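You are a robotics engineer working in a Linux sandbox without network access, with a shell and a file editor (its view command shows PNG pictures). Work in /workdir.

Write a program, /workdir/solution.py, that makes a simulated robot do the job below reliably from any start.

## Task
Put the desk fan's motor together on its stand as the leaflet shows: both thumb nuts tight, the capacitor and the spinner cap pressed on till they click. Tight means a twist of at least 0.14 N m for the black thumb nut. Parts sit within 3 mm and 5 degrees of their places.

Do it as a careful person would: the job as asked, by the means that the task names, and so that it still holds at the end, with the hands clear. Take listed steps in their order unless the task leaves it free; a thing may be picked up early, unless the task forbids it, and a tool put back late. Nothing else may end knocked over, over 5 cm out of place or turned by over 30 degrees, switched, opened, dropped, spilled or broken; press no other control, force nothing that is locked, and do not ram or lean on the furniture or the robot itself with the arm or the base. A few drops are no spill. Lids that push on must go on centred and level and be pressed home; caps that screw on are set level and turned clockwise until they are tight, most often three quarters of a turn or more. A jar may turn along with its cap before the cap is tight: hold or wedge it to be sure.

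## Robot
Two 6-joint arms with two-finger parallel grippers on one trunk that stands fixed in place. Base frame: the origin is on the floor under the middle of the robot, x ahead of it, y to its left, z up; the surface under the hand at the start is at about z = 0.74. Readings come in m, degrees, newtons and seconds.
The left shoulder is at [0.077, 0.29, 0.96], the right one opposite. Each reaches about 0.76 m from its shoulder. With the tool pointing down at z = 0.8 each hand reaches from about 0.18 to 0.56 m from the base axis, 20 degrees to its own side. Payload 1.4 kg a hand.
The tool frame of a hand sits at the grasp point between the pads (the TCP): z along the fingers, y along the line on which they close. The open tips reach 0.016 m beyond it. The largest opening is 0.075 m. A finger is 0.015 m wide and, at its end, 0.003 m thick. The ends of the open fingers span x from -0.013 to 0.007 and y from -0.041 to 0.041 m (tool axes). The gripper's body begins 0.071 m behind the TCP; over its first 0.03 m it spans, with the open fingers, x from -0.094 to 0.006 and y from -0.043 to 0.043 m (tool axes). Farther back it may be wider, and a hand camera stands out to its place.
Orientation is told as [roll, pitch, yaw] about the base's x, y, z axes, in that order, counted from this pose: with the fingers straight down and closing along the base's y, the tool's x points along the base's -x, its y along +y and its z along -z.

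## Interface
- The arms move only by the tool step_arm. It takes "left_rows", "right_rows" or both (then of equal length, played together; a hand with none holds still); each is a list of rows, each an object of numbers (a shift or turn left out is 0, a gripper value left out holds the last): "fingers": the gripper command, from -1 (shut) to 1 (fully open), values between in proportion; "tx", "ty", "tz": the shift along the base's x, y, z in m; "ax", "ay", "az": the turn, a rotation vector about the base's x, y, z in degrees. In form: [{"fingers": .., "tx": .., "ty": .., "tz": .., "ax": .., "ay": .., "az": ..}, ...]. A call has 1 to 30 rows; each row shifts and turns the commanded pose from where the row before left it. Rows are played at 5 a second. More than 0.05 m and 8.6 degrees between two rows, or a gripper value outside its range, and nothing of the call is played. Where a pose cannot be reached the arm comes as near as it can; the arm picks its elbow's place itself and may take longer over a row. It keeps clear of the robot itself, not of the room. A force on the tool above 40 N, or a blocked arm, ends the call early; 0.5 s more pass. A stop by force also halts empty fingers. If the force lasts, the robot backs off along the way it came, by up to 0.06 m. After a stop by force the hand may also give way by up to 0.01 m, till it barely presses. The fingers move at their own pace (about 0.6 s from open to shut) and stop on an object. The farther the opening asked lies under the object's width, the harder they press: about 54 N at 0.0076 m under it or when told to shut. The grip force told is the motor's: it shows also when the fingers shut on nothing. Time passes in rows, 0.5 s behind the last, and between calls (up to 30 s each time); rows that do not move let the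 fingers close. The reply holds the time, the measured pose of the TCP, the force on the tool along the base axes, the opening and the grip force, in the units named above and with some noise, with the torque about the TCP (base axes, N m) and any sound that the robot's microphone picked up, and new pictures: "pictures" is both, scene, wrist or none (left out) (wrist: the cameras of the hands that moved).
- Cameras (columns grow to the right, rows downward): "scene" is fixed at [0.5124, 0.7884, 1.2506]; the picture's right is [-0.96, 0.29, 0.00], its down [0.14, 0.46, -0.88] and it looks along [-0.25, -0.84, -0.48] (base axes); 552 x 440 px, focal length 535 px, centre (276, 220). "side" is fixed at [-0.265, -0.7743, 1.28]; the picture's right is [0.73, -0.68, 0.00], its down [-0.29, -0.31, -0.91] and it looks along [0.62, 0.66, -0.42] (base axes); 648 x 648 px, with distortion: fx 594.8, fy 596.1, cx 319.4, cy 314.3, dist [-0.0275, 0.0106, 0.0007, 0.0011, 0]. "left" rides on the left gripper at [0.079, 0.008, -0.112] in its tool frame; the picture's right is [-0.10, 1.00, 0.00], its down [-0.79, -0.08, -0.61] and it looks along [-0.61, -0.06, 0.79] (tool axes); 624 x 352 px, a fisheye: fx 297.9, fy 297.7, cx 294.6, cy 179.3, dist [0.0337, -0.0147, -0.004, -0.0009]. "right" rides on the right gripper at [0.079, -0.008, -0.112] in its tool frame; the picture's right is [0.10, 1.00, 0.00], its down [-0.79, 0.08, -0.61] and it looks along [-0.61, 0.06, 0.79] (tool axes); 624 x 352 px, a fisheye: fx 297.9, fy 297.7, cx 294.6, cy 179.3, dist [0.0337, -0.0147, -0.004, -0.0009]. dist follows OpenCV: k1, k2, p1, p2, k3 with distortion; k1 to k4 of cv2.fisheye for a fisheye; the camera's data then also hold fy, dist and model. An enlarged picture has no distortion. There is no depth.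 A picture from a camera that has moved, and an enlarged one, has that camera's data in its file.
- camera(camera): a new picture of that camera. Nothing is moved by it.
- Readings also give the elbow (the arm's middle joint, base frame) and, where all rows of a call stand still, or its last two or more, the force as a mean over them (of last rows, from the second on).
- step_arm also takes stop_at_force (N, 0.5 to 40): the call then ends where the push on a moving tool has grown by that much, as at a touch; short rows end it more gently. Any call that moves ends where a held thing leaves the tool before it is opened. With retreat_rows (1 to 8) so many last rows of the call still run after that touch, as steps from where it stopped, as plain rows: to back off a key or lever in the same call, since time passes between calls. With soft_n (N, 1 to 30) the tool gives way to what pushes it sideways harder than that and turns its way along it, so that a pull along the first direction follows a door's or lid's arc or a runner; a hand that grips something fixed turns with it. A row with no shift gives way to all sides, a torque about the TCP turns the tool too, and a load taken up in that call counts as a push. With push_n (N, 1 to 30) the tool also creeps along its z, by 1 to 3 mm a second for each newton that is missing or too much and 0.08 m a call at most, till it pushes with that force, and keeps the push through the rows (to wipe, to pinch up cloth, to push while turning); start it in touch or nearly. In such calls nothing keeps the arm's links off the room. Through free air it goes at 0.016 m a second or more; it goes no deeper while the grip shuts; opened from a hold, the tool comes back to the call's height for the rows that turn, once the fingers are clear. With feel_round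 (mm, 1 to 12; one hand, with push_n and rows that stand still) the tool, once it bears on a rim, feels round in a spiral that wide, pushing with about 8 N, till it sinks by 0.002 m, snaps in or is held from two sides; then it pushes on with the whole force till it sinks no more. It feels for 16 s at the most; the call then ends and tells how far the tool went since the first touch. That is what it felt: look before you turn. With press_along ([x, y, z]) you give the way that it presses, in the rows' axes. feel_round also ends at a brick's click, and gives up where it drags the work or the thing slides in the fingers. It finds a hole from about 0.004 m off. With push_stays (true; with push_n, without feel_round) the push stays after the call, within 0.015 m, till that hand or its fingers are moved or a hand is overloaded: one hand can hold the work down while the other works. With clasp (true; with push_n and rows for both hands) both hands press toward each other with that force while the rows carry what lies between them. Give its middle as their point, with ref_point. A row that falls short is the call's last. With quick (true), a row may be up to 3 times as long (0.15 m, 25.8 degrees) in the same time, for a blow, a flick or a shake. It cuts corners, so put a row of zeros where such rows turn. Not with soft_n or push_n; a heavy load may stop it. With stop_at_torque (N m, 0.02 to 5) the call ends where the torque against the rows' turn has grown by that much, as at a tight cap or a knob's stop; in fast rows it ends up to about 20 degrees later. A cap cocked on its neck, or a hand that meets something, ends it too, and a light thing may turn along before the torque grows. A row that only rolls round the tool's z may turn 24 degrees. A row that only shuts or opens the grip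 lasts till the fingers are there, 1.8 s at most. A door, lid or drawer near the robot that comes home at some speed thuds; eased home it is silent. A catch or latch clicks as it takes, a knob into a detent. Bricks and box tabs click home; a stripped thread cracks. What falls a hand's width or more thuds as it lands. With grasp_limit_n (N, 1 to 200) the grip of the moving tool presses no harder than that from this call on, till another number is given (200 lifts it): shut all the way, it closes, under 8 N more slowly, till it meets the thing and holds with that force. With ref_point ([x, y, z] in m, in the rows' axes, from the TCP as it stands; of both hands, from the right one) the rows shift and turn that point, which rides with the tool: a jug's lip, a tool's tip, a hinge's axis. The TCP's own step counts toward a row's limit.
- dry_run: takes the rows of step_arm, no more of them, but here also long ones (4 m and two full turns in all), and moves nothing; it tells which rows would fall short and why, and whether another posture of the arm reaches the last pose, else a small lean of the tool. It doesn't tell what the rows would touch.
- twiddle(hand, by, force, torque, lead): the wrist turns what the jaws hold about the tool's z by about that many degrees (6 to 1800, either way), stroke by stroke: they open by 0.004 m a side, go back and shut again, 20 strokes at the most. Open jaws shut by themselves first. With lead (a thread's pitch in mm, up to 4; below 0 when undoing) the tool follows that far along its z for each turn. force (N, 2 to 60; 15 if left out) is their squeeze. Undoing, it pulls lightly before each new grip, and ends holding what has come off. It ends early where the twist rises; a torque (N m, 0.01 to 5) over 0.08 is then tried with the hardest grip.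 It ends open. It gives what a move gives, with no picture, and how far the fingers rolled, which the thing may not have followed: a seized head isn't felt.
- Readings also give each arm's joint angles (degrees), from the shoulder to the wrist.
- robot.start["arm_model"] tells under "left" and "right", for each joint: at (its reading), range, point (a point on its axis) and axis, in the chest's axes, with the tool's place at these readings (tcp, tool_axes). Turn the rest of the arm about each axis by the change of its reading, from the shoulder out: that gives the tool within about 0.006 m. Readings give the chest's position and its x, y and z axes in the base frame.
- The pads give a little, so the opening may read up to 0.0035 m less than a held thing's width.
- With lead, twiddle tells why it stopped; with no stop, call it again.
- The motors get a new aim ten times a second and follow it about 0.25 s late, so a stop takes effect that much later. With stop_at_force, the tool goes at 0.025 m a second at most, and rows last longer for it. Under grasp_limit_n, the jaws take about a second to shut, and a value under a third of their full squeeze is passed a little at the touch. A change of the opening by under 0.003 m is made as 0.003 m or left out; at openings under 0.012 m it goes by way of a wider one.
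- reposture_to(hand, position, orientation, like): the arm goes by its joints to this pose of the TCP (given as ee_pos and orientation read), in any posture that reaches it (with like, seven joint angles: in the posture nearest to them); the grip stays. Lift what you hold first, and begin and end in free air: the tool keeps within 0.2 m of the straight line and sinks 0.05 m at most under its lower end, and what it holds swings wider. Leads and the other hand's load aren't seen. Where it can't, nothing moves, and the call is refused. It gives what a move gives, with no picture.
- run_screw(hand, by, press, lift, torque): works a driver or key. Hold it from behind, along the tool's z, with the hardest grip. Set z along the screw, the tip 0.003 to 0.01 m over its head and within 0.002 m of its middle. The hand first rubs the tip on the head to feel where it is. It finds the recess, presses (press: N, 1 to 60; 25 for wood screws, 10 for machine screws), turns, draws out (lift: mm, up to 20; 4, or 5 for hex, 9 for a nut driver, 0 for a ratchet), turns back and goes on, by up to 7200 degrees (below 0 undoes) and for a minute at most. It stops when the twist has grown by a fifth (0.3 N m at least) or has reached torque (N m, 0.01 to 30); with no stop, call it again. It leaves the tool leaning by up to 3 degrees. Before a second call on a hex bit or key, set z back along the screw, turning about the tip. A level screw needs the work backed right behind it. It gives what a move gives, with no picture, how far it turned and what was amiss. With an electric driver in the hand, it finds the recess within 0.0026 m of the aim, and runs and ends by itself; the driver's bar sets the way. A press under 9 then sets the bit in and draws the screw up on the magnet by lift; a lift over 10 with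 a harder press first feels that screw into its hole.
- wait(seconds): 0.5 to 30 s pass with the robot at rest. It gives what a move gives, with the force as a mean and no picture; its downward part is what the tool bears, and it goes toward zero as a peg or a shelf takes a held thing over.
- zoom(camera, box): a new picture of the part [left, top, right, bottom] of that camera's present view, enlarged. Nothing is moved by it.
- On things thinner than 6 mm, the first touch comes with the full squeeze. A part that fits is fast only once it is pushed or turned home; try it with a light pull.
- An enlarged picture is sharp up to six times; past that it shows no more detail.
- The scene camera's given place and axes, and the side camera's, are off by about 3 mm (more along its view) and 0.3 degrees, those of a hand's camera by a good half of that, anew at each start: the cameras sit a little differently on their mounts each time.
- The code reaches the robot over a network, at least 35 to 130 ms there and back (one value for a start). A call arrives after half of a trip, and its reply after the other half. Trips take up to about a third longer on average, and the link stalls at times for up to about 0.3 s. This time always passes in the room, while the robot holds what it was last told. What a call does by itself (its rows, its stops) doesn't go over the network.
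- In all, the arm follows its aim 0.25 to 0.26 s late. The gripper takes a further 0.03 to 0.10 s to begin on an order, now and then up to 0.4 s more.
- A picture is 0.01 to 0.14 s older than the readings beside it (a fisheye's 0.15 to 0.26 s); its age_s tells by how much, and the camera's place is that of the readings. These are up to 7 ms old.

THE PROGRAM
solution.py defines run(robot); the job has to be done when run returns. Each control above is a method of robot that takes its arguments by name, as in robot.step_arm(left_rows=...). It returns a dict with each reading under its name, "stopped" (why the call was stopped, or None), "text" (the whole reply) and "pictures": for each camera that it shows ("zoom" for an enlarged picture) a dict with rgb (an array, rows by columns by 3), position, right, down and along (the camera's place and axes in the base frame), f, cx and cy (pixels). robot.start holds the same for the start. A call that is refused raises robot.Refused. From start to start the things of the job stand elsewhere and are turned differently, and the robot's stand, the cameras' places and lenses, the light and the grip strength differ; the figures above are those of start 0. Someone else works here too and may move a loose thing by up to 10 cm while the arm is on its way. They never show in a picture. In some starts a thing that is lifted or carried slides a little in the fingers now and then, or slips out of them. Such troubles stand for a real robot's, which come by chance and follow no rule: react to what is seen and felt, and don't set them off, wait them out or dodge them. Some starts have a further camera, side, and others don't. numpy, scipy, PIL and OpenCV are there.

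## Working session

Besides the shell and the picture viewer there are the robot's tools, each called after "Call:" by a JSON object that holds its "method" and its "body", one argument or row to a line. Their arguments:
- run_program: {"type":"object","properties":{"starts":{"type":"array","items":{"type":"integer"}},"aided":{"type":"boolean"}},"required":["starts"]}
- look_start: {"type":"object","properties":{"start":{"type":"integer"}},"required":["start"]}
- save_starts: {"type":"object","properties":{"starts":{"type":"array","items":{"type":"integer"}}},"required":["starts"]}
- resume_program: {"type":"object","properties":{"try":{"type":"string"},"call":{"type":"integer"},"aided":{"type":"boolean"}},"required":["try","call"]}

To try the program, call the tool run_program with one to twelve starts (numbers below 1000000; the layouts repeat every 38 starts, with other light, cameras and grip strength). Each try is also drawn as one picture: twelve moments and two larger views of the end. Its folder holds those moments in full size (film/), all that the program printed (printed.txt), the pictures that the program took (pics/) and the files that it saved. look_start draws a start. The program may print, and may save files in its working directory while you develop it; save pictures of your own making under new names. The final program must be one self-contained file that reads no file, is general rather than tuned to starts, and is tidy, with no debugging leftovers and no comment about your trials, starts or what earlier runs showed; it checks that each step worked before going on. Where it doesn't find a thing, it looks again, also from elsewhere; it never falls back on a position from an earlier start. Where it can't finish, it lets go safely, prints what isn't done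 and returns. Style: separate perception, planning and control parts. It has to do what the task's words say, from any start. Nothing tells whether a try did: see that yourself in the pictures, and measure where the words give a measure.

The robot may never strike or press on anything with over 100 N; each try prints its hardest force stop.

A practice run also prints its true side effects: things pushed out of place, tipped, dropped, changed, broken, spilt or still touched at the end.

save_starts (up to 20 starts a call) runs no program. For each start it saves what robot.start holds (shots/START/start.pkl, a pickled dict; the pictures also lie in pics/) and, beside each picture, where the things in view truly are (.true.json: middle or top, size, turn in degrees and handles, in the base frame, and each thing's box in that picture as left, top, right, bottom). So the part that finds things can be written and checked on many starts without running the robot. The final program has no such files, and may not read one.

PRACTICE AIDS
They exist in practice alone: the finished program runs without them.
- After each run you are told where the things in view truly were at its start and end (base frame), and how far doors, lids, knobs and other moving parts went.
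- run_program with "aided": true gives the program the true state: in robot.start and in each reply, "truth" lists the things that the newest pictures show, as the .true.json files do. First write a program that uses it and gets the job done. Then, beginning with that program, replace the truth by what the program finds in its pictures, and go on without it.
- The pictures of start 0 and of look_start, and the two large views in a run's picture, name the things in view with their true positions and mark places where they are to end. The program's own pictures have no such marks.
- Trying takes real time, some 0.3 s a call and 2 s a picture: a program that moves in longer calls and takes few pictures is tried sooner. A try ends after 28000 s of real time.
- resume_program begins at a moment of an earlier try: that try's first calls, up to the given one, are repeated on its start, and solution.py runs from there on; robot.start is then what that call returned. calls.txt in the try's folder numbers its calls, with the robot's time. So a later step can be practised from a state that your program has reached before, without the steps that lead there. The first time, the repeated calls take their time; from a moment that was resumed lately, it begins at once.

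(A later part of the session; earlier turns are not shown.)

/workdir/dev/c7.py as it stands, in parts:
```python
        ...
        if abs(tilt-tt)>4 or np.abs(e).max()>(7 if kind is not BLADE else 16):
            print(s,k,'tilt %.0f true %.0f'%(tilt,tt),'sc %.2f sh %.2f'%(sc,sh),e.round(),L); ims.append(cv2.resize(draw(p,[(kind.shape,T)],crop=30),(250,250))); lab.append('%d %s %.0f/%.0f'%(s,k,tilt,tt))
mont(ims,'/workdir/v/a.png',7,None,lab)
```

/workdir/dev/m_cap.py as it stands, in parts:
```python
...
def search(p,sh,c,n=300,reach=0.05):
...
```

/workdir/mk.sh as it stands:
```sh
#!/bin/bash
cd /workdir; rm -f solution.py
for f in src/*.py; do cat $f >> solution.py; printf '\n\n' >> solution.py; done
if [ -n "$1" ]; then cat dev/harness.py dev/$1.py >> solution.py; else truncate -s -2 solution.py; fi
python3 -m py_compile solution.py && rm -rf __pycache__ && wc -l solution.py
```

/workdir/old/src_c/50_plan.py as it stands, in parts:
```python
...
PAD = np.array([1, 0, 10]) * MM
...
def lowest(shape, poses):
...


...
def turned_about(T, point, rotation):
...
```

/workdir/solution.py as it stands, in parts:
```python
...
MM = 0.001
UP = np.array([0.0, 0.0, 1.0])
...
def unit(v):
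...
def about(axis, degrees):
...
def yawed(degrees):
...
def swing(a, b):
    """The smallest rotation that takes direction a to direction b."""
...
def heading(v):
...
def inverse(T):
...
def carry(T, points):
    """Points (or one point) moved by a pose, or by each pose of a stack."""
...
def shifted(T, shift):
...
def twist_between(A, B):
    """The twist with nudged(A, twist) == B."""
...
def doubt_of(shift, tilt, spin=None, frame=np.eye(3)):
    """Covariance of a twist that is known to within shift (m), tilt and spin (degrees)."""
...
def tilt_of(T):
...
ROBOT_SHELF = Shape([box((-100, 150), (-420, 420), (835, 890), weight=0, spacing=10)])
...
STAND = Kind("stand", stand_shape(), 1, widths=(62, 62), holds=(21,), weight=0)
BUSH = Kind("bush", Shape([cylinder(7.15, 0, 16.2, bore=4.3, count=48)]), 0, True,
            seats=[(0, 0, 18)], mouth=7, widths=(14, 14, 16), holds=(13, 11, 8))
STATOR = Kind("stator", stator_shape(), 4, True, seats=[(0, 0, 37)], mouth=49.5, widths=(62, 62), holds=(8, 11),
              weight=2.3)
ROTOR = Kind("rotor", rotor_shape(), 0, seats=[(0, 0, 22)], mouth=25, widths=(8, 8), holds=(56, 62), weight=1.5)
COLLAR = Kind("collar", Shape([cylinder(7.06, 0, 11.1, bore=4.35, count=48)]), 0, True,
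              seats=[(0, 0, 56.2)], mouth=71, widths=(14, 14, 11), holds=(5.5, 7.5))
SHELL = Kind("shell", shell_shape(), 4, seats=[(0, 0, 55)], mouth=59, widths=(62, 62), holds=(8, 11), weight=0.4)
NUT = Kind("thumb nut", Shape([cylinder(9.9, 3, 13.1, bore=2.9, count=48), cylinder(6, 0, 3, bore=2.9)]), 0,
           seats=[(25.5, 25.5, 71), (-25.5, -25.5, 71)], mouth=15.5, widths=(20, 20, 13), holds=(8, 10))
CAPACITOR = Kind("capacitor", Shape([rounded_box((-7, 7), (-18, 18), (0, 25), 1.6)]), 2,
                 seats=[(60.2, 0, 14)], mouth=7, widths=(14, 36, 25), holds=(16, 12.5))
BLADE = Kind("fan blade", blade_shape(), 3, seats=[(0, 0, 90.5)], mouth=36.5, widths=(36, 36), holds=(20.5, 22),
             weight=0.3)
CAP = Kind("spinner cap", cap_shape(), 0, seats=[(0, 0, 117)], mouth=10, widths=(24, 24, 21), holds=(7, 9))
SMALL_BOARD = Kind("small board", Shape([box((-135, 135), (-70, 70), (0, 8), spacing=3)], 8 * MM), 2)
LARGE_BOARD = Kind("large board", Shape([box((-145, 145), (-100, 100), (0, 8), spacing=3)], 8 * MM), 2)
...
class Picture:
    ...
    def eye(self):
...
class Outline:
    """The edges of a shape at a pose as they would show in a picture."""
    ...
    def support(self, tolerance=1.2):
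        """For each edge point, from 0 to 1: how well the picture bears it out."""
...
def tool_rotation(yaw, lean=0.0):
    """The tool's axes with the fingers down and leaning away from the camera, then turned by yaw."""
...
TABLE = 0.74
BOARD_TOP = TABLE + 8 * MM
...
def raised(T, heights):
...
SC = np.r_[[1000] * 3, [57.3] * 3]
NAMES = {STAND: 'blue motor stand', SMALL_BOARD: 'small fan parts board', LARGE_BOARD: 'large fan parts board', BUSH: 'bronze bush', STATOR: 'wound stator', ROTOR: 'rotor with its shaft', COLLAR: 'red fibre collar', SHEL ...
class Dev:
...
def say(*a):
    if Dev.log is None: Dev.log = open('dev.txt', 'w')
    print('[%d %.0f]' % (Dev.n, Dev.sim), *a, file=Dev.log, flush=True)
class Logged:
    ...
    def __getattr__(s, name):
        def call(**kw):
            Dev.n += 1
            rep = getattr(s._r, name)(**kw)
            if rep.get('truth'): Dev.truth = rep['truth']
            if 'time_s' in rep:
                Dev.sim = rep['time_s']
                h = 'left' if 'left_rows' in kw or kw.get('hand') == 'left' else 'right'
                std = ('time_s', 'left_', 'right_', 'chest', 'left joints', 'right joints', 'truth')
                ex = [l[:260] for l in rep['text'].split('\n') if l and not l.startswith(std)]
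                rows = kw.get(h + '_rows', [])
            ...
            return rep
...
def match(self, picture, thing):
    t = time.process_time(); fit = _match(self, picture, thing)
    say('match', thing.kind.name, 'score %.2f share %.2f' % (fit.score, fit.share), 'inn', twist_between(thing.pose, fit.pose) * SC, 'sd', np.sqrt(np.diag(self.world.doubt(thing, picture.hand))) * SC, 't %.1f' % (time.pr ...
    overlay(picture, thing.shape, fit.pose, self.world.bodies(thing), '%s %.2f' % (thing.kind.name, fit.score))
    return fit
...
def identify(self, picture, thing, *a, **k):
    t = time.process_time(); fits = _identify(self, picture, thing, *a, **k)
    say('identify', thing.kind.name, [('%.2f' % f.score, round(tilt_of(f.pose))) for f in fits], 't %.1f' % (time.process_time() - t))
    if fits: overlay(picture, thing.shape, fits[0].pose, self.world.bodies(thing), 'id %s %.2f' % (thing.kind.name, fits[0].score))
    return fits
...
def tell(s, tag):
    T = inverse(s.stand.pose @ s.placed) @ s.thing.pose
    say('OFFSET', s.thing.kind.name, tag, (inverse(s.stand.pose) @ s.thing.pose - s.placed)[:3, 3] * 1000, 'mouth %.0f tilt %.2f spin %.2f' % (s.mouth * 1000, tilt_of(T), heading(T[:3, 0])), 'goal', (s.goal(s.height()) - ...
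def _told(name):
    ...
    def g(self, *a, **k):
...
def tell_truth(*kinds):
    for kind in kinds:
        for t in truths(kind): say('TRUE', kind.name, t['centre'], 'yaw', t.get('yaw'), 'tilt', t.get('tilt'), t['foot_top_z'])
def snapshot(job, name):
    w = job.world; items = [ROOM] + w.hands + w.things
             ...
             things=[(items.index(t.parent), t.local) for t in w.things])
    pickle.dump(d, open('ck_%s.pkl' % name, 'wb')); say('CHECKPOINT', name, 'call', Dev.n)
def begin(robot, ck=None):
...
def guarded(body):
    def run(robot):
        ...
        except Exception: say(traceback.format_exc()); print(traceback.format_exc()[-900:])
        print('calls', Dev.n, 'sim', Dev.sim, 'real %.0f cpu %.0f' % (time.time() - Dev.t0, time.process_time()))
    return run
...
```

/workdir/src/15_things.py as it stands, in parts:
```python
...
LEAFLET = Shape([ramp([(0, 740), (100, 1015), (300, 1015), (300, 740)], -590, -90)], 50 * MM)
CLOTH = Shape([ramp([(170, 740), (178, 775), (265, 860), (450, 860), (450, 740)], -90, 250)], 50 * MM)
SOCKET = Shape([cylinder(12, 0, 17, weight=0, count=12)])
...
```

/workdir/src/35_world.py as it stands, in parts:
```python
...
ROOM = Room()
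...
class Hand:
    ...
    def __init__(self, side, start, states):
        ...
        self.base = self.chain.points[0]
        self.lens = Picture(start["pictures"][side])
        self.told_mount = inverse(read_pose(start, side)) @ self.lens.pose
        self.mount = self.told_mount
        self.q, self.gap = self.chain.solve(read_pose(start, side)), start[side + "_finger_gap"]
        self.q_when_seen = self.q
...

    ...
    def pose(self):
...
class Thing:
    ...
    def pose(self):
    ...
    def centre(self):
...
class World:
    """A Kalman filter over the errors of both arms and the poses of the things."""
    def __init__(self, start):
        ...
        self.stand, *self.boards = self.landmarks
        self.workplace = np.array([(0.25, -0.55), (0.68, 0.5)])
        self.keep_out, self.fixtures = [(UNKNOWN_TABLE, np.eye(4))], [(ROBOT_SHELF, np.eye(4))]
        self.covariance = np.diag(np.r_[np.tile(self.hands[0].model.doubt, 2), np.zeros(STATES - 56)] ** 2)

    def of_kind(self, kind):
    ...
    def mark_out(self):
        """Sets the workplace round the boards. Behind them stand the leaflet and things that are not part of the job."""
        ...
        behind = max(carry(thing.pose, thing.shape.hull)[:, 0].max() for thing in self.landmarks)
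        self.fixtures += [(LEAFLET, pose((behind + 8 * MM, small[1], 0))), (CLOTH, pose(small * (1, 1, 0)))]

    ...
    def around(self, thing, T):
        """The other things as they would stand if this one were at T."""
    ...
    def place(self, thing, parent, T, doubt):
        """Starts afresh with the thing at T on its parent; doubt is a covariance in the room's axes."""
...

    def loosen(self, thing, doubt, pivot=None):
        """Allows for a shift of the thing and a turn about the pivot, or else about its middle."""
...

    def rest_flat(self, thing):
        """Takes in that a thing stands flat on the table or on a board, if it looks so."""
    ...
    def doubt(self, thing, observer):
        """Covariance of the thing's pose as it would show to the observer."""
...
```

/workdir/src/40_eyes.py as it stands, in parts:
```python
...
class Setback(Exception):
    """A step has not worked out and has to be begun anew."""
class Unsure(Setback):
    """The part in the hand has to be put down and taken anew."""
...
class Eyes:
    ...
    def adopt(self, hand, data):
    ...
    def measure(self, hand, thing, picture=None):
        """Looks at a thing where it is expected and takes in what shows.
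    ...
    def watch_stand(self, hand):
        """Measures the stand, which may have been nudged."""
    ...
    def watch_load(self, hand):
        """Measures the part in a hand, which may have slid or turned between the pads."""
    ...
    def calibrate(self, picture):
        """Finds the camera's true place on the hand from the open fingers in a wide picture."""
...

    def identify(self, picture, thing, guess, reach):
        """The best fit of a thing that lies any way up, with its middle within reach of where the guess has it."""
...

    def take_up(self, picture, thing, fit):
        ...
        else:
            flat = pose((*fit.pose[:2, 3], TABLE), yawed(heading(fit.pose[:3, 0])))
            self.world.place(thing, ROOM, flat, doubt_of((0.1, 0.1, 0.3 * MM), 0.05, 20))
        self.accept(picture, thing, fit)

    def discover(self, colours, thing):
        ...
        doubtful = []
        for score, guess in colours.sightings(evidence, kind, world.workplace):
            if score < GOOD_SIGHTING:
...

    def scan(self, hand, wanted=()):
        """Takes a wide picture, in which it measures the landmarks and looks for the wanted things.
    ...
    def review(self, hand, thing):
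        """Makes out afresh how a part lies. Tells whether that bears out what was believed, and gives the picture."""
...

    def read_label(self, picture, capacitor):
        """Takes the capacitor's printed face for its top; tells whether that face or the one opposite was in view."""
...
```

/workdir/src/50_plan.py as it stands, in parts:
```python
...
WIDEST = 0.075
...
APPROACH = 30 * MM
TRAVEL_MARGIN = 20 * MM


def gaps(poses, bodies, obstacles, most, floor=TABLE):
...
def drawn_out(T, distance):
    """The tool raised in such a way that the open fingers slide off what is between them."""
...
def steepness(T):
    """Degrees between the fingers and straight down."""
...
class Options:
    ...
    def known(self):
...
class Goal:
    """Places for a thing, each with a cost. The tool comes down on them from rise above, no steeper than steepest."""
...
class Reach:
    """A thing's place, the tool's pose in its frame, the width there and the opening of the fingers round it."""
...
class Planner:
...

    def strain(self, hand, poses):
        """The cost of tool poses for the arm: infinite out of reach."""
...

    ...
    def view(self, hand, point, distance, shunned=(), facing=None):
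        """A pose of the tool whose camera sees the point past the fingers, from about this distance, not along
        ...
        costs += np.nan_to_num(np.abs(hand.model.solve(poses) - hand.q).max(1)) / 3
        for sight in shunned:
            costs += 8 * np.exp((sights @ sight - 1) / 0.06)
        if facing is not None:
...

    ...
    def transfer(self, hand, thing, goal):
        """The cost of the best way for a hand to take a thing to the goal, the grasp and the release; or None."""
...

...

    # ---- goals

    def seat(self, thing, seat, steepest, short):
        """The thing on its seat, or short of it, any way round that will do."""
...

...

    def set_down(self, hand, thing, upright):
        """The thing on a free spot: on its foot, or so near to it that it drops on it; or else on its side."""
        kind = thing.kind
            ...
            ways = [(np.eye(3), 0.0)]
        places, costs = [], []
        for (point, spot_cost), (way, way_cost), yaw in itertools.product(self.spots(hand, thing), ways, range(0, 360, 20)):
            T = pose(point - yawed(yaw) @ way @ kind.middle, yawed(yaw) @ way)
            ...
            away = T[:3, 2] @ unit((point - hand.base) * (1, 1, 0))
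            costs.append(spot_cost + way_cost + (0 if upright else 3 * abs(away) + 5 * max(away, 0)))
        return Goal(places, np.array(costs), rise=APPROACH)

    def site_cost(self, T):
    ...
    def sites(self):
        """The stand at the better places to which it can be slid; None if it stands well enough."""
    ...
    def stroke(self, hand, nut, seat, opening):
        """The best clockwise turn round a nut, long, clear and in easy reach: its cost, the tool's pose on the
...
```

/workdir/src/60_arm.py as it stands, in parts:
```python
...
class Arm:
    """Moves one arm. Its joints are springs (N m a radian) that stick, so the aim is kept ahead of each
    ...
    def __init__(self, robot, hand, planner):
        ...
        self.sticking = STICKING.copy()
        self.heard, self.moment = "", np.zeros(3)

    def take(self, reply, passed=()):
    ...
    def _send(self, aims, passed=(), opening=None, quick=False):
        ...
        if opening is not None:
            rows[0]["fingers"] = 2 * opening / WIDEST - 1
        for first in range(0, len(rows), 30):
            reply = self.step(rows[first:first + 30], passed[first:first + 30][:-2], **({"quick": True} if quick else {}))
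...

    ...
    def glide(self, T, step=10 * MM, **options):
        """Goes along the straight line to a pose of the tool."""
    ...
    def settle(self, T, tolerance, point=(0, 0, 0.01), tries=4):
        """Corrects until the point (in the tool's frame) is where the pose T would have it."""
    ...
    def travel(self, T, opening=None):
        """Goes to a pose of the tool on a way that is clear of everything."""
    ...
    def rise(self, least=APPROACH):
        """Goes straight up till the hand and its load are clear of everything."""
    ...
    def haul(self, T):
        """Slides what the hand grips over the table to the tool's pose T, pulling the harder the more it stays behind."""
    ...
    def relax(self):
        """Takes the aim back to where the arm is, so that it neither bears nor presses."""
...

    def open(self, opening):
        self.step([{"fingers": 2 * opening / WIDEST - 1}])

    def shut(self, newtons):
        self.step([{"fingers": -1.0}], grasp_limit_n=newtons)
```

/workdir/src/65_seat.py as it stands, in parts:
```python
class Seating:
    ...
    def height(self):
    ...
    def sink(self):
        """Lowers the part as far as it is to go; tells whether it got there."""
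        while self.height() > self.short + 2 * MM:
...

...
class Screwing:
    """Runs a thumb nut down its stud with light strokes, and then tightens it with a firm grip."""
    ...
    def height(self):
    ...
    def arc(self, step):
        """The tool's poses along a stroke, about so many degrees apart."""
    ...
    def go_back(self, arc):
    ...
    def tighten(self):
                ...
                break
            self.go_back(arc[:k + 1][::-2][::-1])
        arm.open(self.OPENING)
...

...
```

```bash
cd /workdir && python3 - <<'EOF'
def sub(f, a, b):
    s = open(f).read(); assert s.count(a) == 1, (f, a, s.count(a)); open(f, 'w').write(s.replace(a, b))
sub('src/65_seat.py', "self.go_back(arc[:k + 1][::-2][::-1])", "self.go_back(arc[:k + 1])")
f = 'src/35_world.py'
sub(f, '''    def loosen(self''', '''    def place_flat(self, thing, T, shift, spin):
        """Starts afresh with a thing that stands on the table."""
        flat = pose((*T[:2, 3], TABLE), yawed(heading(T[:3, 0])))
        self.place(thing, ROOM, flat, doubt_of((shift, shift, 0.3 * MM), 0.05, spin))

    def sits(self, thing, seat):
        """Whether a part is on its seat, or a nut on the thread over it."""
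        T, nut = inverse(self.stand.pose) @ thing.pose, thing.kind is NUT
        x, y, z = carry(T, thing.kind.middle) - carry(seat, thing.kind.middle)
        tilt = min(tilt_of(T), 180 - tilt_of(T)) if thing.kind.two_way else tilt_of(T)
        return np.hypot(x, y) < 2.8 * MM and -3 * MM < z < (8 if nut else 2) * MM and tilt < (10 if nut else 4.5)

    def loosen(self''')
f = 'src/40_eyes.py'
sub(f, '''            flat = pose((*fit.pose[:2, 3], TABLE), yawed(heading(fit.pose[:3, 0])))
            self.world.place(thing, ROOM, flat, doubt_of((0.1, 0.1, 0.3 * MM), 0.05, 20))
''', '''            self.world.place_flat(thing, fit.pose, 0.1, 20)
''')
f = 'src/60_arm.py'
sub(f, '''        self.heard, self.moment = "", np.zeros(3)
''', '''        self.opening, self.gripping = WIDEST, False
        self.heard, self.moment = "", np.zeros(3)
''')
sub(f, '''            rows[0]["fingers"] = 2 * opening / WIDEST - 1
''', '''            self.opening, rows[0]["fingers"] = opening, 2 * opening / WIDEST - 1
''')
sub(f, '''    def open(self, opening):
''', '''    def open(self, opening):
        self.opening, self.gripping = opening, False
''')
sub(f, '''    def shut(self, newtons):
''', '''    def shut(self, newtons):
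        self.gripping = True
''')
s = open(f).read()
s += '''

class Crew:
    """The two arms, of which one works while the other keeps out of the way."""

    def __init__(self, robot, planner):
        self.planner, self.parked = planner, set()
        self.arms = [Arm(robot, hand, planner) for hand in planner.world.hands]

    def arm_of(self, hand):
        return next((arm for arm in self.arms if arm.hand is hand), None)

    def park(self, arm):
        if arm not in self.parked:
            side = np.sign(arm.hand.base[1])
            arm.travel(pose((0.27, 0.44 * side, 0.97), tool_rotation(20 * side)))
            self.parked.add(arm)

    def use(self, hand):
        """The arm of this hand, with the other one out of its way."""
        for arm in self.arms:
            if arm.hand is not hand:
                self.park(arm)
        self.parked.discard(self.arm_of(hand))
        return self.arm_of(hand)

    def gaze(self, point, distance, sights, shunned=(), facing=None):
        """Turns a hand's camera to the point from another side than the sights so far, to which it adds the new one.

        Gives that hand, or None."""
        for hand in self.planner.hands_for(point):
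            T = self.planner.view(hand, point, distance, [*sights, *shunned], facing)
            if T is not None:
                self.use(hand).travel(T)
                sights.append(unit(point - (hand.pose @ hand.mount)[:3, 3]))
                return hand
        return None
'''
open(f, 'w').write(s)

f = 'src/50_plan.py'
sub(f, '''    def strain(self''', '''    def hands_for(self, point):
        """The hands: empty ones first, and of those the nearer."""
        return sorted(self.world.hands, key=lambda hand: (hand.load is not None, np.linalg.norm(hand.base - point)))

    def strain(self''')
sub(f, '''        for sight in shunned:
''', '''        costs += 0.1 * self.random.normal(size=len(costs))
        for sight in shunned:
''')
sub(f, '''    # ---- goals
''', '''    def next_move(self, thing, seat, short, purposes):
        """The hand and the grasp with which a part gets on, and the first of the purposes that can be served."""
        for purpose, hand in itertools.product(purposes, self.hands_for(thing.centre)):
            if purpose in LEANS:
                goal = self.seat(thing, seat, LEANS[purpose], short)
            else:
                goal = self.set_down(hand, thing, purpose)
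            found = goal and self.transfer(hand, thing, goal)
            if found:
                return hand, found[1], purpose
        return None

    # ---- goals
''')
sub(f, '''TRAVEL_MARGIN = 20 * MM
''', '''TRAVEL_MARGIN = 20 * MM
LEANS = {"seat": 33, "seat at a slant": 47}
''')
s = open(f).read()
i, j = s.index('    def set_down('), s.index('        places, costs = [], []\n        for (point')
s = s[:i] + '''    def set_down(self, hand, thing, how):
        """A part on a free spot: on its foot, or so near to it that it drops on it; on its side; or as it is."""
        kind = thing.kind
        if how == "as it is":
            ways = [(thing.pose[:3, :3], 0.0)]
        elif how == "on its side":
            ways = [(about((0, 1, 0), side * degrees), cost) for side in (1, -1) for degrees, cost in ((90, 0), (103, 3))
                    if kind.sides]
        elif kind.tumbles:
            axes = [(0, 1, 0), (1, 0, 0)][:1 + bool(kind.fold)]
            ways = [(about(axis, degrees), (degrees / 9) ** 2) for axis in axes for degrees in (0, 8, -8, 16, -16)]
        else:
            ways = [(np.eye(3), 0.0)] * (kind is not ROTOR)
''' + s[j:]
s = s.replace('(0 if upright else 3 * abs(away) + 5 * max(away, 0)))', '(3 * abs(away) + 5 * max(away, 0)) * (how == "on its side"))')
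s = s.replace("        return Goal(places, np.array(costs), rise=APPROACH)\n", "        return Goal(places, np.array(costs)) if places else None\n")
open(f, 'w').write(s)
EOF
cat > src/70_job.py <<'EOF'
# ======================================================================================
# The job
# ======================================================================================

class Search:
    """Finds things with the hand cameras and makes out how they lie."""

    def __init__(self, crew, eyes):
        self.crew, self.eyes, self.world = crew, eyes, eyes.world

    def everywhere(self, first):
        """Points all over the workplace, the nearest to the first one first."""
        xs, ys = (np.linspace(low + 0.07, high - 0.07, count) for (low, high), count in zip(self.world.workplace.T, (2, 5)))
        return sorted((np.array((x, y, TABLE)) for x in xs for y in ys), key=lambda point: np.linalg.norm(point - first))

    def sweep(self, things, points, distance):
        """Looks for the missing ones of these things toward each point, and from nearer wherever one may be."""
        queue, tried, sights = [(None, point) for point in points], [], []
        while queue and any(thing.missing for thing in things):
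            sought, point = queue.pop(0)
            if sought is None or sought.missing:
                hand = self.crew.gaze(point, 0.75 * distance if sought else distance, sights[-1:])
                for thing, hint in self.eyes.scan(hand, things) if hand else []:
                    if len(tried) < 3 * len(things) and all(np.linalg.norm(hint - other) > 0.03 for other in tried):
                        tried.append(hint)
                        queue.insert(len(tried) + 1, (thing, hint))

    def survey(self):
        """Finds the stand, the boards and all the parts."""
        world = self.world
        for hand in world.hands:
            self.eyes.scan(hand, world.landmarks)
        self.sweep(world.landmarks, self.everywhere(world.workplace.mean(0).tolist() + [TABLE]), 0.36)
        if any(thing.missing for thing in world.landmarks):
            raise Setback("the stand or a board is not to be found")
        world.mark_out()
        for board in world.boards[::-1]:
            parts = [part for part in world.parts if (part.kind.widths[0] > 30 * MM) == (board.kind is LARGE_BOARD)]
            self.sweep(parts, [board.centre + (x, 0, 0) for x in (0.06, -0.06)], 0.3)
        self.sweep(world.parts, self.everywhere(world.boards[0].centre), 0.28)
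        missing = [part.kind.name for part in world.parts if part.missing]
        if missing:
            raise Setback("not to be found: " + ", ".join(missing))
        rotor, = world.of_kind(ROTOR)
        if tilt_of(rotor.pose) < 10:
            world.fixtures.append((SOCKET, pose((*rotor.pose[:2, 3], BOARD_TOP))))
        world.keep_out = []

    def find(self, thing):
        """Looks for a missing thing, first where it was last."""
        last = np.r_[thing.centre[:2], TABLE]
        self.sweep([thing], [last, last] + self.everywhere(last), 0.28)
        if thing.missing:
            raise Setback(f"the {thing.kind.name} is not to be found")

    def inspect(self, thing):
        """Looks at a part from near by, till a view bears out the one before and its top is told from its foot."""
        sights, top_known = [], thing.kind is not CAPACITOR
        for _ in range(6):
            if thing.missing:
                self.find(thing)
            axis = thing.pose[:3, 2]
            hand = self.crew.gaze(thing.centre, 0.2, sights, *(([axis, -axis], None) if top_known else ([], axis)))
            if hand is None:
                break
            agreed, picture = self.eyes.review(hand, thing)
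            if thing.kind is CAPACITOR:
                top_known = not thing.missing and (self.eyes.read_label(picture, thing) or (agreed and top_known))
            self.eyes.scan(hand, [thing])
            if agreed and top_known:
                return self.world.rest_flat(thing)
        raise Setback(f"the {thing.kind.name} cannot be made out")

    def confirm(self, hand, thing):
        """Measures a part on the stand, from where the hand is or else from elsewhere; tells whether it showed."""
        sights = []
        while hand:
            self.eyes.watch_stand(hand)
            if self.eyes.measure(hand, thing):
                return True
            hand = len(sights) < 2 and self.crew.gaze(thing.centre, 0.2, sights)
        return False


class Step:
    """A step of the leaflet: the part, how it goes on, how far short of its seat it is brought, and its guide."""

    def __init__(self, kind, way=Seating, short=0, guide=None, seat=0):
        self.kind, self.way, self.short, self.guide, self.seat = kind, way, short * MM, guide, kind.seats[seat]


STEPS = (Step(BUSH), Step(STATOR), Step(ROTOR), Step(COLLAR, short=6, guide=ROTOR), Step(SHELL, guide=ROTOR),
         Step(NUT, short=5), Step(NUT, short=5, seat=1), Step(CAPACITOR, Clipping), Step(BLADE, guide=ROTOR),
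         Step(CAP, Snapping, short=4, guide=BLADE))


class Job:
    def __init__(self, robot):
        self.world = World(robot.start)
        self.eyes, self.planner = Eyes(robot, self.world), Planner(self.world)
        self.crew = Crew(robot, self.planner)
        self.search = Search(self.crew, self.eyes)
        self.troubles, self.trouble = (Setback, robot.Refused, np.linalg.LinAlgError), None
        for hand in self.world.hands:
            self.eyes.calibrate(self.eyes.adopt(hand, robot.start["pictures"][hand.side]))

    # ---- handling

    def take(self, hand, thing, grasp, newtons):
        """Closes the fingers on a thing, after a last look from just over it."""
        arm, hold = self.crew.use(hand), inverse(thing.pose) @ grasp.pose
        arm.travel(drawn_out(grasp.pose, APPROACH), grasp.opening)
        for _ in range(3):
            before = thing.pose @ hold
            if self.eyes.measure(hand, thing) is False:
                thing.missing = thing is self.world.stand
                raise Setback(f"the {thing.kind.name} is not where it was")
            self.world.rest_flat(thing)
            change = twist_between(before, thing.pose @ hold)
            if np.linalg.norm(change[:3]) < 4 * MM and np.linalg.norm(change[3:]) < np.radians(3):
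                break
            arm.glide(drawn_out(thing.pose @ hold, APPROACH))
        arm.glide(drawn_out(thing.pose @ hold, 0.6 * APPROACH))
        arm.glide(thing.pose @ hold, 6 * MM)
        arm.settle(thing.pose @ hold, 0.8 * MM)
        arm.shut(newtons)
        if not grasp.width - 5 * MM < hand.gap < grasp.width + 2.5 * MM:
            raise Setback(f"the fingers have missed the {thing.kind.name}")
        pad, across = carry(hand.pose, PAD), hand.pose[:3, 1]
        T = turned_about(thing.pose, pad, swing(thing.pose[:3, :3] @ hold[:3, 1], across))
        T = shifted(T, across * ((pad - carry(T, thing.kind.middle * UP)) @ across))
        self.world.place(thing, hand, T, doubt_of((1.0 * MM, 0.5 * MM, 0.8 * MM), (1.5, 2.5), 1.5, hand.pose[:3, :3]))
        hand.load, hand.width = thing, grasp.width
        return arm

    def let_go(self, arm, opening):
        """Opens the fingers on a load that is borne by something else."""
        thing = arm.hand.load
        arm.relax()
        T = thing.pose
        arm.open(opening)
        arm.hand.load = None
        if thing is self.world.stand:
            self.world.place_flat(thing, T, 2 * MM, 1.5)
        else:
            self.world.place(thing, ROOM, T, doubt_of(2 * MM, 5))

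    def put_down(self, arm, *ways):
        """Sets the part in the hand down on a free spot, in the first of these ways that is in reach."""
        hand, thing = arm.hand, arm.hand.load
        for how in (*ways, "as it is"):
            goal = self.planner.set_down(hand, thing, how)
            release = goal and self.planner.release(hand, hand.width, goal)
            if release:
                break
        else:
            raise Setback(f"there is no place for the {thing.kind.name}")
        self.crew.use(hand).travel(raised(release.pose, APPROACH))
        self.eyes.scan(hand)
        arm.glide(raised(release.pose, 6 * MM), 6 * MM)
        arm.glide(raised(release.pose, -MM), 3 * MM, push=0.7)
        self.let_go(arm, release.opening)
        arm.rise()
        if how == "on its foot":
            thing.local = turned_about(thing.pose, thing.centre, swing(thing.pose[:3, 2], UP))

    def fetch(self, thing, step):
        """Takes a part up in such a way that it can go on, if need be after setting it down anew; gives the arm."""
        purposes = ["seat", "on its foot", "seat at a slant", "on its side"]
        for _ in range(5):
            move = self.planner.next_move(thing, step.seat, step.short, purposes)
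            if move is None:
                break
            hand, grasp, purpose = move
            arm = self.take(hand, thing, grasp, 50)
            arm.rise()
            self.eyes.watch_load(hand)
            if purpose in LEANS:
                return arm
            self.put_down(arm, purpose, "on its foot")
            self.search.inspect(thing)
            if purpose == "on its foot":
                purposes = ["seat", "seat at a slant", "on its foot", "on its side"]
        raise Setback(f"there is no way to grip the {thing.kind.name}")

    def insert(self, arm, step):
        """Puts the part in the hand on, lets go and looks whether it sits."""
        world, hand, thing = self.world, arm.hand, arm.hand.load
        release = self.planner.release(hand, hand.width, self.planner.seat(thing, step.seat, 54, step.short))
        if release is None:
            raise Unsure(f"the {thing.kind.name} cannot go on as it is held")
        placed = raised(inverse(world.stand.pose) @ release.place, -step.short)
        guide = step.guide and world.of_kind(step.guide)[0]
        if not step.way(self.crew.use(hand), self.eyes, placed, step.short, guide).run():
            raise Unsure(f"the {thing.kind.name} does not go on")
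        self.let_go(arm, release.opening)
        rest = raised(placed, Screwing.START * (thing.kind is NUT))
        world.place(thing, world.stand, world.stand.pose @ rest, doubt_of((0.7 * MM, 0.7 * MM, 1.5 * MM), 1.5))
        arm.rise()
        if not (self.search.confirm(hand, thing) and world.sits(thing, step.seat)):
            raise Setback(f"the {thing.kind.name} does not sit right")

    def screw(self, nut, seat):
        strokes = [(*self.planner.stroke(hand, nut, seat, Screwing.OPENING), hand) for hand in self.world.hands]
        _, first, degrees, hand = min(strokes, key=lambda stroke: stroke[0] + 2 * (self.crew.arm_of(stroke[3]) in self.crew.parked))
        if first is None:
            raise Setback("the thumb nut is out of reach")
        arm = self.crew.use(hand)
        tight = Screwing(arm, self.eyes, nut, seat, first, degrees).run()
        arm.rise()
        self.world.loosen(nut, doubt_of(0.5 * MM, 0.5))
        if not (tight and self.search.confirm(hand, nut) and (nut.local - seat)[2, 3] < 1.5 * MM):
            raise Setback("the thumb nut is not tight")

    # ---- steps

    def slide_stand(self):
        """Slides the stand to where both hands can work on it, unless it stands there."""
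        stand = self.world.stand
        for _ in range(2):
            goal = self.planner.sites()
            plans = [(self.planner.transfer(hand, stand, goal), hand) for hand in self.world.hands if goal]
            plans = [(*plan, hand) for plan, hand in plans if plan]
            if not plans:
                return
            _, grasp, release, hand = min(plans, key=lambda plan: plan[0])
            arm = self.take(hand, stand, grasp, 200)
            try:
                arm.haul(release.pose)
            finally:
                self.let_go(arm, grasp.opening)
            arm.rise()
            self.eyes.watch_stand(hand)

    def mount(self, thing, step):
        """Does what is left of a step."""
        world, arm = self.world, self.crew.arm_of(thing.parent)
        if arm is None:
            self.search.inspect(thing)
            if world.sits(thing, step.seat):
                world.place(thing, world.stand, thing.pose, doubt_of(0.5 * MM, 1))
            else:
                arm = self.fetch(thing, step)
        if arm:
            self.insert(arm, step)
        if thing.kind is NUT:
            self.screw(thing, step.seat)
        thing.fitted = True

    def recover(self):
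        """After a setback: frees the hands, puts down what cannot stay in them and finds the stand if it has moved."""
        for arm in self.crew.arms:
            hand, load = arm.hand, arm.hand.load
            if load and hand.gap < hand.width - 5 * MM:
                hand.load = None
                self.world.place(load, ROOM, raised(load.pose, TABLE - lowest(load.shape, load.pose)), doubt_of(0.03, 20))
                load.missing = True
            if arm.gripping and not hand.load:
                arm.relax()
                arm.open(arm.opening)
            if arm not in self.crew.parked:
                arm.rise(0)
            if hand.load and isinstance(self.trouble, Unsure):
                self.put_down(arm, "on its foot", "on its side")
        if self.world.stand.found and self.world.stand.missing:
            self.search.find(self.world.stand)

    def persist(self, tries, action, *arguments):
        """Tells whether the action has worked out within so many tries."""
        for _ in range(tries):
            try:
                if self.trouble:
                    self.recover()
                self.trouble = None
                action(*arguments)
                return True
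            except self.troubles as trouble:
                self.trouble = trouble
                print("Setback:", trouble)
        return False

    def withdraw(self):
        for arm in self.crew.arms:
            if arm.hand.load:
                self.put_down(arm, "on its foot", "on its side")
        for arm in self.crew.arms:
            self.crew.park(arm)

    def run(self):
        if self.persist(3, self.search.survey):
            self.persist(3, self.slide_stand)
            for thing, step in zip(self.world.parts, STEPS):
                if not self.persist(10, self.mount, thing, step):
                    break
        self.persist(3, self.withdraw)
        left = [part.kind.name for part in self.world.parts if not part.fitted]
        print("Not done: " + ", ".join(left) if left else "The motor is put together.")


def run(robot):
    Job(robot).run()
EOF
python3 - <<'EOF'
def sub(f, a, b):
    s = open(f).read(); assert s.count(a) == 1, (f, a, s.count(a)); open(f, 'w').write(s.replace(a, b))
f='/workdir/src/35_world.py'
sub(f, "        self.fixtures += [(LEAFLET", "        self.fixtures[1:] = [(LEAFLET")
f='/workdir/src/70_job.py'
sub(f, "hand = self.crew.gaze(point, 0.75 * distance if sought else distance, sights[-1:])", "del sights[:-1]\n                hand = self.crew.gaze(point, 0.75 * distance if sought else distance, sights)")
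EOF
cat > dev/harness.py <<'EOF'


# ---------------- development harness ----------------
import os, pickle, time, traceback, sys
np.set_printoptions(precision=2, suppress=True, linewidth=220)
SC = np.r_[[1000] * 3, [57.3] * 3]
NAMES = {STAND: 'blue motor stand', SMALL_BOARD: 'small fan parts board', LARGE_BOARD: 'large fan parts board', BUSH: 'bronze bush', STATOR: 'wound stator', ROTOR: 'rotor with its shaft', COLLAR: 'red fibre collar', SHELL: 'front motor shell', NUT: 'black thumb nut', CAPACITOR: 'yellow run capacitor', BLADE: 'teal fan blade', CAP: 'white spinner cap'}
class Dev:
    n = 0; pics = 0; log = None; t0 = time.time(); truth = []; sim = 0; depth = 0; job = None; known = {}
def say(*a):
    if Dev.log is None: Dev.log = open('dev.txt', 'w')
    print('[%d %.0f]' % (Dev.n, Dev.sim), *a, file=Dev.log, flush=True)
class Logged:
    def __init__(s, robot): s._r = robot; s.start = robot.start; s.Refused = robot.Refused; Dev.truth = robot.start.get('truth', [])
    def __getattr__(s, name):
        def call(**kw):
            Dev.n += 1
            rep = getattr(s._r, name)(**kw)
            if rep.get('truth'):
                Dev.truth = rep['truth']
                for nm in {t['name'] for t in Dev.truth}: Dev.known[nm] = [t for t in Dev.truth if t['name'] == nm]
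            if 'time_s' in rep:
                Dev.sim = rep['time_s']
                h = 'left' if 'left_rows' in kw or kw.get('hand') == 'left' else 'right'
                std = ('time_s', 'left_', 'right_', 'chest', 'left joints', 'right joints', 'truth')
                ex = [l[:260] for l in rep['text'].split('\n') if l and not l.startswith(std)]
                rows = kw.get(h + '_rows', [])
                say('  ', name[:4], h[0], len(rows), {k: v for k, v in kw.items() if 'rows' not in k} or '', np.round(np.array(rep[h + '_ee_pos']) * 1000, 1), 'F', rep[h + '_force'], 'M', rep[h + '_moment'], 'g %.1f' % (rep[h + '_finger_gap'] * 1000), rep['stopped'] or '', ex or '')
            return rep
        return call
def overlay(pic, shape, T, others, name):
    im = pic.rgb.copy(); o = Outline(pic, shape, T, others, most=1500)
    if len(o.index):
        for u, q in zip(o.pixels, o.support()):
            cv2.circle(im, tuple(int(x) for x in u * 16), 9, (0, 255, 0) if q > 0.4 else (255, 0, 255), -1, cv2.LINE_AA, 4)
    Dev.pics += 1; os.makedirs('ov', exist_ok=True)
    cv2.putText(im, '%d %s' % (Dev.n, name), (4, 18), 0, 0.6, (255, 255, 0), 2)
    cv2.imwrite('ov/%04d_%04d.jpg' % (Dev.n, Dev.pics), im[..., ::-1], [cv2.IMWRITE_JPEG_QUALITY, 80])
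def hook(cls, name):
    def deco(g):
        f = getattr(cls, name); setattr(cls, name, lambda self, *a, **k: g(f, self, *a, **k))
    return deco
def short(x):
    if isinstance(x, Thing): return x.kind.name
    if isinstance(x, Hand): return x.side
    if isinstance(x, Arm): return x.hand.side
    if isinstance(x, Reach): return 'Reach(steep %.0f w %.0f open %.0f at %s)' % (steepness(x.pose), x.width * 1000, x.opening * 1000, x.pose[:3, 3] * 1000)
    if isinstance(x, (list, tuple)): return '(' + ' '.join(map(short, x[:6])) + ')'
    if isinstance(x, np.ndarray): return str(x * 1000) if x.ndim == 1 else 'T%s' % (x[..., :3, 3].reshape(-1)[:3] * 1000)
    if isinstance(x, (float, np.floating)): return '%.3g' % x
    return str(x) if isinstance(x, (int, str, bool, np.bool_, type(None))) else type(x).__name__
def trace(cls, *names):
    for name in names:
        @hook(cls, name)
        def _(f, self, *a, name=name, **k):
            t = time.process_time(); say('>' + name, *map(short, a)); r = f(self, *a, **k); say('<' + name, short(r), 'cpu %.1f' % (time.process_time() - t)); return r
@hook(Eyes, 'match')
def _(f, self, picture, thing):
    t = time.process_time(); fit = f(self, picture, thing)
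    say('match', thing.kind.name, 'score %.2f share %.2f' % (fit.score, fit.share), 'inn', twist_between(thing.pose, fit.pose) * SC, 'sd', np.sqrt(np.diag(self.world.doubt(thing, picture.hand))) * SC, 't %.1f' % (time.process_time() - t))
    if fit.score < 0.62 or thing.kind.seats: overlay(picture, thing.shape, fit.pose, self.world.around(thing, thing.pose), '%s %.2f' % (thing.kind.name, fit.score))
    return fit
@hook(Eyes, 'identify')
def _(f, self, picture, thing, *a):
    t = time.process_time(); fit = f(self, picture, thing, *a)
    say('identify', thing.kind.name, 'score %.2f share %.2f tilt %.0f' % (fit.score, fit.share, tilt_of(fit.pose)), carry(fit.pose, thing.kind.middle) * 1000, 't %.1f' % (time.process_time() - t))
    overlay(picture, thing.shape, fit.pose, self.world.around(thing, fit.pose), 'id %s %.2f' % (thing.kind.name, fit.score))
    return fit
@hook(Eyes, 'take_up')
def _(f, self, picture, thing, fit):
    f(self, picture, thing, fit); say('FOUND', thing.kind.name, carry(thing.pose, thing.shape.centre) * 1000, 'tilt %.0f' % tilt_of(thing.pose), truth_of(thing.kind))
@hook(Colours, 'sightings')
def _(f, self, evidence, kind, *a):
    r = f(self, evidence, kind, *a); say('sightings', kind.name, [('%.2f' % s, (T[:2, 3] * 1000).round().tolist()) for s, T in r if s > 0.2]); return r
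@hook(Arm, 'glide')
def _(f, self, T, *a, **k):
    e0 = twist_between(self.hand.pose, T); f(self, T, *a, **k)
    say('     glide', e0[:3] * 1000, '->', twist_between(T, self.hand.pose) * SC, 'lag', np.degrees(self.aim - self.hand.q), k.get('push', ''))
def tell(s, tag):
    T = inverse(s.stand.pose @ s.placed) @ s.thing.pose
    say('OFFSET', s.thing.kind.name, tag, (inverse(s.stand.pose) @ s.thing.pose - s.placed)[:3, 3] * 1000, 'mouth %.0f tilt %.2f spin %.2f' % (s.mouth * 1000, tilt_of(T), heading(T[:3, 0])), 'goal', (s.goal(s.height()) - s.hand.pose)[:2, 3] * 1000)
for c_, n_ in ((Seating, 'look'), (Seating, 'stir'), (Seating, 'sink'), (Snapping, 'press'), (Clipping, 'enter')):
    @hook(c_, n_)
    def _(f, self, *a, name=n_):
        if name != 'look': tell(self, 'before ' + name)
        r = f(self, *a); tell(self, 'after %s %s' % (name, r)); return r
@hook(Screwing, 'look')
def _(f, self):
    r = f(self); say('NUT height %.2f' % (self.height() * 1000), r, truth_of(NUT)); return r
@hook(World, 'sits')
def _(f, self, thing, seat):
    r = f(self, thing, seat); say('SITS', thing.kind.name, r, (carry(inverse(self.stand.pose), thing.centre) - carry(seat, thing.kind.middle)) * 1000, 'tilt %.1f' % tilt_of(thing.pose), truth_of(thing.kind)); return r
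def truth_of(kind): return ['TRUE %s yaw %s tilt %s z %s' % (t['centre'], t.get('yaw'), t.get('tilt'), t.get('foot_top_z')) for t in Dev.known.get(NAMES[kind], [])]
trace(Search, 'survey', 'find', 'inspect', 'confirm'); trace(Crew, 'gaze'); trace(Planner, 'next_move', 'release', 'sites', 'stroke'); trace(Screwing, 'tighten', 'run')
trace(Job, 'take', 'put_down', 'insert', 'slide_stand', 'withdraw'); trace(Eyes, 'read_label'); trace(Arm, 'rise', 'haul')
@hook(Job, 'recover')
def _(f, self):
    say('RECOVER', repr(self.trouble), ' < '.join(x.name for x in traceback.extract_tb(self.trouble.__traceback__)[::-1] if x.name not in ('_', '<lambda>'))); return f(self)
@hook(Job, 'mount')
def _(f, self, thing, step):
    k = self.world.parts.index(thing)
    if not os.path.exists('ck_%d.pkl' % k): snapshot(self, k)
    say('MOUNT', k, thing.kind.name); f(self, thing, step); say('DONE', k, thing.kind.name)
FIX = [ROBOT_SHELF, LEAFLET, CLOTH, SOCKET]
def snapshot(job, name):
    w = job.world; items = [ROOM] + w.hands + w.things
    d = dict(n=Dev.n, P=w.covariance, parked=[a in job.crew.parked for a in job.crew.arms], fixtures=[(FIX.index(s), T) for s, T in w.fixtures], workplace=w.workplace,
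             start={k: v for k, v in Dev.start.items()},
             hands=[dict(errors=h.model.errors, trail=h.model.trail, mount=h.mount, q=h.q, gap=h.gap, qs=h.q_when_seen, load=h.load and items.index(h.load), width=h.width, arm={k: v for k, v in vars(a).items() if k not in ('robot', 'hand', 'planner')}) for h, a in zip(w.hands, job.crew.arms)],
             things=[(items.index(t.parent), t.local, t.missing, t.fitted) for t in w.things])
    pickle.dump(d, open('ck_%s.pkl' % name, 'wb')); say('CHECKPOINT', name, 'call', Dev.n)
def begin(robot, ck=None):
    robot = Logged(robot)
    if ck is None:
        Dev.start = robot.start; return Job(robot)
    d = pickle.load(open(ck, 'rb')); Dev.start = robot.start = d['start']; Dev.n = d['n']; job = Job(robot); w = job.world; items = [ROOM] + w.hands + w.things
    w.covariance = d['P']; job.crew.parked = {a for a, p in zip(job.crew.arms, d['parked']) if p}; w.workplace = d['workplace']; w.keep_out = []
    w.fixtures = [(FIX[k], T) for k, T in d['fixtures']]
    for h, a, x in zip(w.hands, job.crew.arms, d['hands']):
        h.model.errors, h.model.trail, h.mount, h.q, h.gap, h.q_when_seen, h.width = x['errors'], x['trail'], x['mount'], x['q'], x['gap'], x['qs'], x['width']
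        vars(a).update(x['arm']); h.load = x['load'] and items[x['load']]
    for t, (p, local, missing, fitted) in zip(w.things, d['things']): t.parent, t.local, t.missing, t.fitted = items[p], local, missing, fitted
    return job
def go_on(job, last=9):
    for thing, step in list(zip(job.world.parts, STEPS))[:last + 1]:
        if not thing.fitted and not job.persist(10, job.mount, thing, step): break
    job.persist(3, job.withdraw); print('left', [p.kind.name for p in job.world.parts if not p.fitted])
def guarded(body):
    def run(robot):
        try: body(robot)
        except Exception: say(traceback.format_exc()); print(traceback.format_exc()[-900:])
        print('calls', Dev.n, 'sim', Dev.sim, 'real %.0f cpu %.0f' % (time.time() - Dev.t0, time.process_time()))
    return run
EOF
cat > dev/full.py <<'EOF'
@guarded
def run(robot):
    begin(robot).run()
EOF
cat > dev/surv.py <<'EOF'
@guarded
def run(robot):
    job = begin(robot); job.persist(1, job.search.survey); snapshot(job, 'survey')
    for t in job.world.things: say('END', t.kind.name, t.found and (carry(t.pose, t.shape.centre) * 1000).round(), t.found and round(tilt_of(t.pose)), truth_of(t.kind))
EOF
./mk.sh surv && python3 -m pyflakes solution.py 2>/dev/null | head
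```

```text
2613 solution.py
```

Call:
{"method": "run_program", "body": {
  "starts": [12,5],
  "aided": true
}}

```text
start 12: the program ran to its end; ended at 176 s after 43 calls; force stops 0; side effects: none; picture: runs/030_start12/film.png
truly, at the start (base frame, m): blue motor stand middle [0.38, 0.087, 0.783], turned 176.0 degrees; bronze bush middle [0.36, 0.221, 0.756], turned -60.0 degrees; wound stator middle [0.272, -0.237, 0.765], turned -112.0 degrees; rotor with its shaft middle [0.461, 0.268, 0.804], turned -94.0 degrees; red fibre collar middle [0.439, 0.318, 0.753], turned 8.0 degrees; front motor shell middle [0.281, -0.375, 0.758], turned -78.0 degrees; teal fan blade middle [0.433, -0.312, 0.761], turned -178.0 degrees; black thumb nut middle [0.209, 0.35, 0.746], turned -40.0 degrees; black thumb nut middle [0.218, 0.237, 0.746], turned 84.0 degrees; yellow run capacitor middle [0.268, 0.256, 0.755], turned -20.0 degrees; white spinner cap middle [0.3, 0.337, 0.758], turned -94.0 degrees; small fan parts board middle [0.366, 0.274, 0.752], turned -94.0 degrees; red t-shirt middle [0.641, 0.289, 0.772], its own corners (two of the hem, then the upper outer ends) [[0.637, 0.368, 0.741], [0.645, 0.296, 0.741], [0.543, 0.24, 0.741], [0.718, 0.344, 0.741]], the middle of its top edge [0.619, 0.205, 0.745], 20% lying open; large fan parts board middle [0.371, -0.307, 0.744], turned -92.0 degrees; fan motor leaflet middle [0.637, -0.063, 0.873], turned -89.0 degrees; steel test chassis middle [0.53, 0.15, 1.391], turned -90.0 degrees
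truly, at the end (base frame, m): blue motor stand middle [0.38, 0.087, 0.783], turned 176.0 degrees; bronze bush middle [0.36, 0.221, 0.756], turned -60.0 degrees; wound stator middle [0.272, -0.237, 0.765], turned -112.0 degrees; rotor with its shaft middle [0.461, 0.268, 0.804], turned -94.0 degrees; red fibre collar middle [0.439, 0.318, 0.753], turned 8.0 degrees; front motor shell middle [0.281, -0.375, 0.758], turned -78.0 degrees; teal fan blade middle [0.433, -0.312, 0.761], turned -178.0 degrees; black thumb nut middle [0.209, 0.35, 0.746], turned -40.0 degrees; black thumb nut middle [0.218, 0.237, 0.746], turned 84.0 degrees; yellow run capacitor middle [0.268, 0.256, 0.755], turned -20.0 degrees; white spinner cap middle [0.3, 0.337, 0.758], turned -94.0 degrees; mug middle [0.02, -0.66, 0.847], turned 110.0 degrees; small fan parts board middle [0.366, 0.274, 0.752], turned -94.0 degrees; large fan parts board middle [0.371, -0.307, 0.744], turned -92.0 degrees; green water bowl middle [-0.07, -0.78, 0.828], turned 90.0 degrees; red t-shirt middle [0.641, 0.289, 0.772], its own corners (two of the hem, then the upper outer ends) [[0.637, 0.368, 0.741], [0.645, 0.296, 0.741], [0.543, 0.24, 0.741], [0.718, 0.344, 0.741]], the middle of its top edge [0.619, 0.205, 0.745], 20% lying open
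Setback: not to be found: shell
calls 43 sim 175.6 real 314 cpu 115

start 5: the program ran to its end; ended at 95 s after 26 calls; force stops 0; side effects: none; picture: runs/030_start5/film.png
truly, at the start (base frame, m): blue motor stand middle [0.393, 0.109, 0.783], turned -33.0 degrees; bronze bush middle [0.372, 0.245, 0.747], turned -179.0 degrees; wound stator middle [0.249, -0.102, 0.762], turned 71.0 degrees; rotor with its shaft middle [0.456, 0.329, 0.804], turned -90.0 degrees; red fibre collar middle [0.352, 0.327, 0.753], turned -172.0 degrees; front motor shell middle [0.21, -0.293, 0.755], turned 89.0 degrees; teal fan blade middle [0.429, -0.26, 0.761], turned 80.0 degrees; black thumb nut middle [0.359, 0.408, 0.749], turned 126.0 degrees; black thumb nut middle [0.28, 0.323, 0.754], turned -91.0 degrees; yellow run capacitor middle [0.3, 0.275, 0.755], turned -57.0 degrees; white spinner cap middle [0.365, 0.36, 0.758], turned 2.0 degrees; small fan parts board middle [0.361, 0.33, 0.752], turned -90.0 degrees; large fan parts board middle [0.36, -0.22, 0.744], turned -90.0 degrees; fan motor leaflet middle [0.648, -0.003, 0.873], turned -90.0 degrees; red t-shirt middle [0.641, 0.339, 0.772], its own corners (two of the hem, then the upper outer ends) [[0.637, 0.418, 0.741], [0.645, 0.346, 0.741], [0.543, 0.29, 0.741], [0.718, 0.394, 0.741]], the middle of its top edge [0.619, 0.255, 0.745], 20% lying open
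truly, at the end (base frame, m): blue motor stand middle [0.393, 0.109, 0.783], turned -33.0 degrees; bronze bush middle [0.372, 0.245, 0.747], turned -179.0 degrees; wound stator middle [0.249, -0.102, 0.762], turned 71.0 degrees; rotor with its shaft middle [0.456, 0.329, 0.804], turned -90.0 degrees; red fibre collar middle [0.352, 0.327, 0.753], turned -172.0 degrees; front motor shell middle [0.21, -0.293, 0.755], turned 89.0 degrees; teal fan blade middle [0.429, -0.26, 0.761], turned 80.0 degrees; black thumb nut middle [0.359, 0.408, 0.749], turned 126.0 degrees; black thumb nut middle [0.28, 0.323, 0.754], turned -91.0 degrees; yellow run capacitor middle [0.3, 0.275, 0.755], turned -57.0 degrees; white spinner cap middle [0.365, 0.36, 0.758], turned 2.0 degrees; small fan parts board middle [0.361, 0.33, 0.752], turned -90.0 degrees; large fan parts board middle [0.36, -0.22, 0.744], turned -90.0 degrees; mug middle [0.02, -0.61, 0.847], turned 110.0 degrees; red t-shirt middle [0.641, 0.339, 0.772], its own corners (two of the hem, then the upper outer ends) [[0.637, 0.418, 0.741], [0.645, 0.346, 0.741], [0.543, 0.29, 0.741], [0.718, 0.394, 0.741]], the middle of its top edge [0.619, 0.255, 0.745], 20% lying open
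calls 26 sim 87.3 real 182 cpu 68
```

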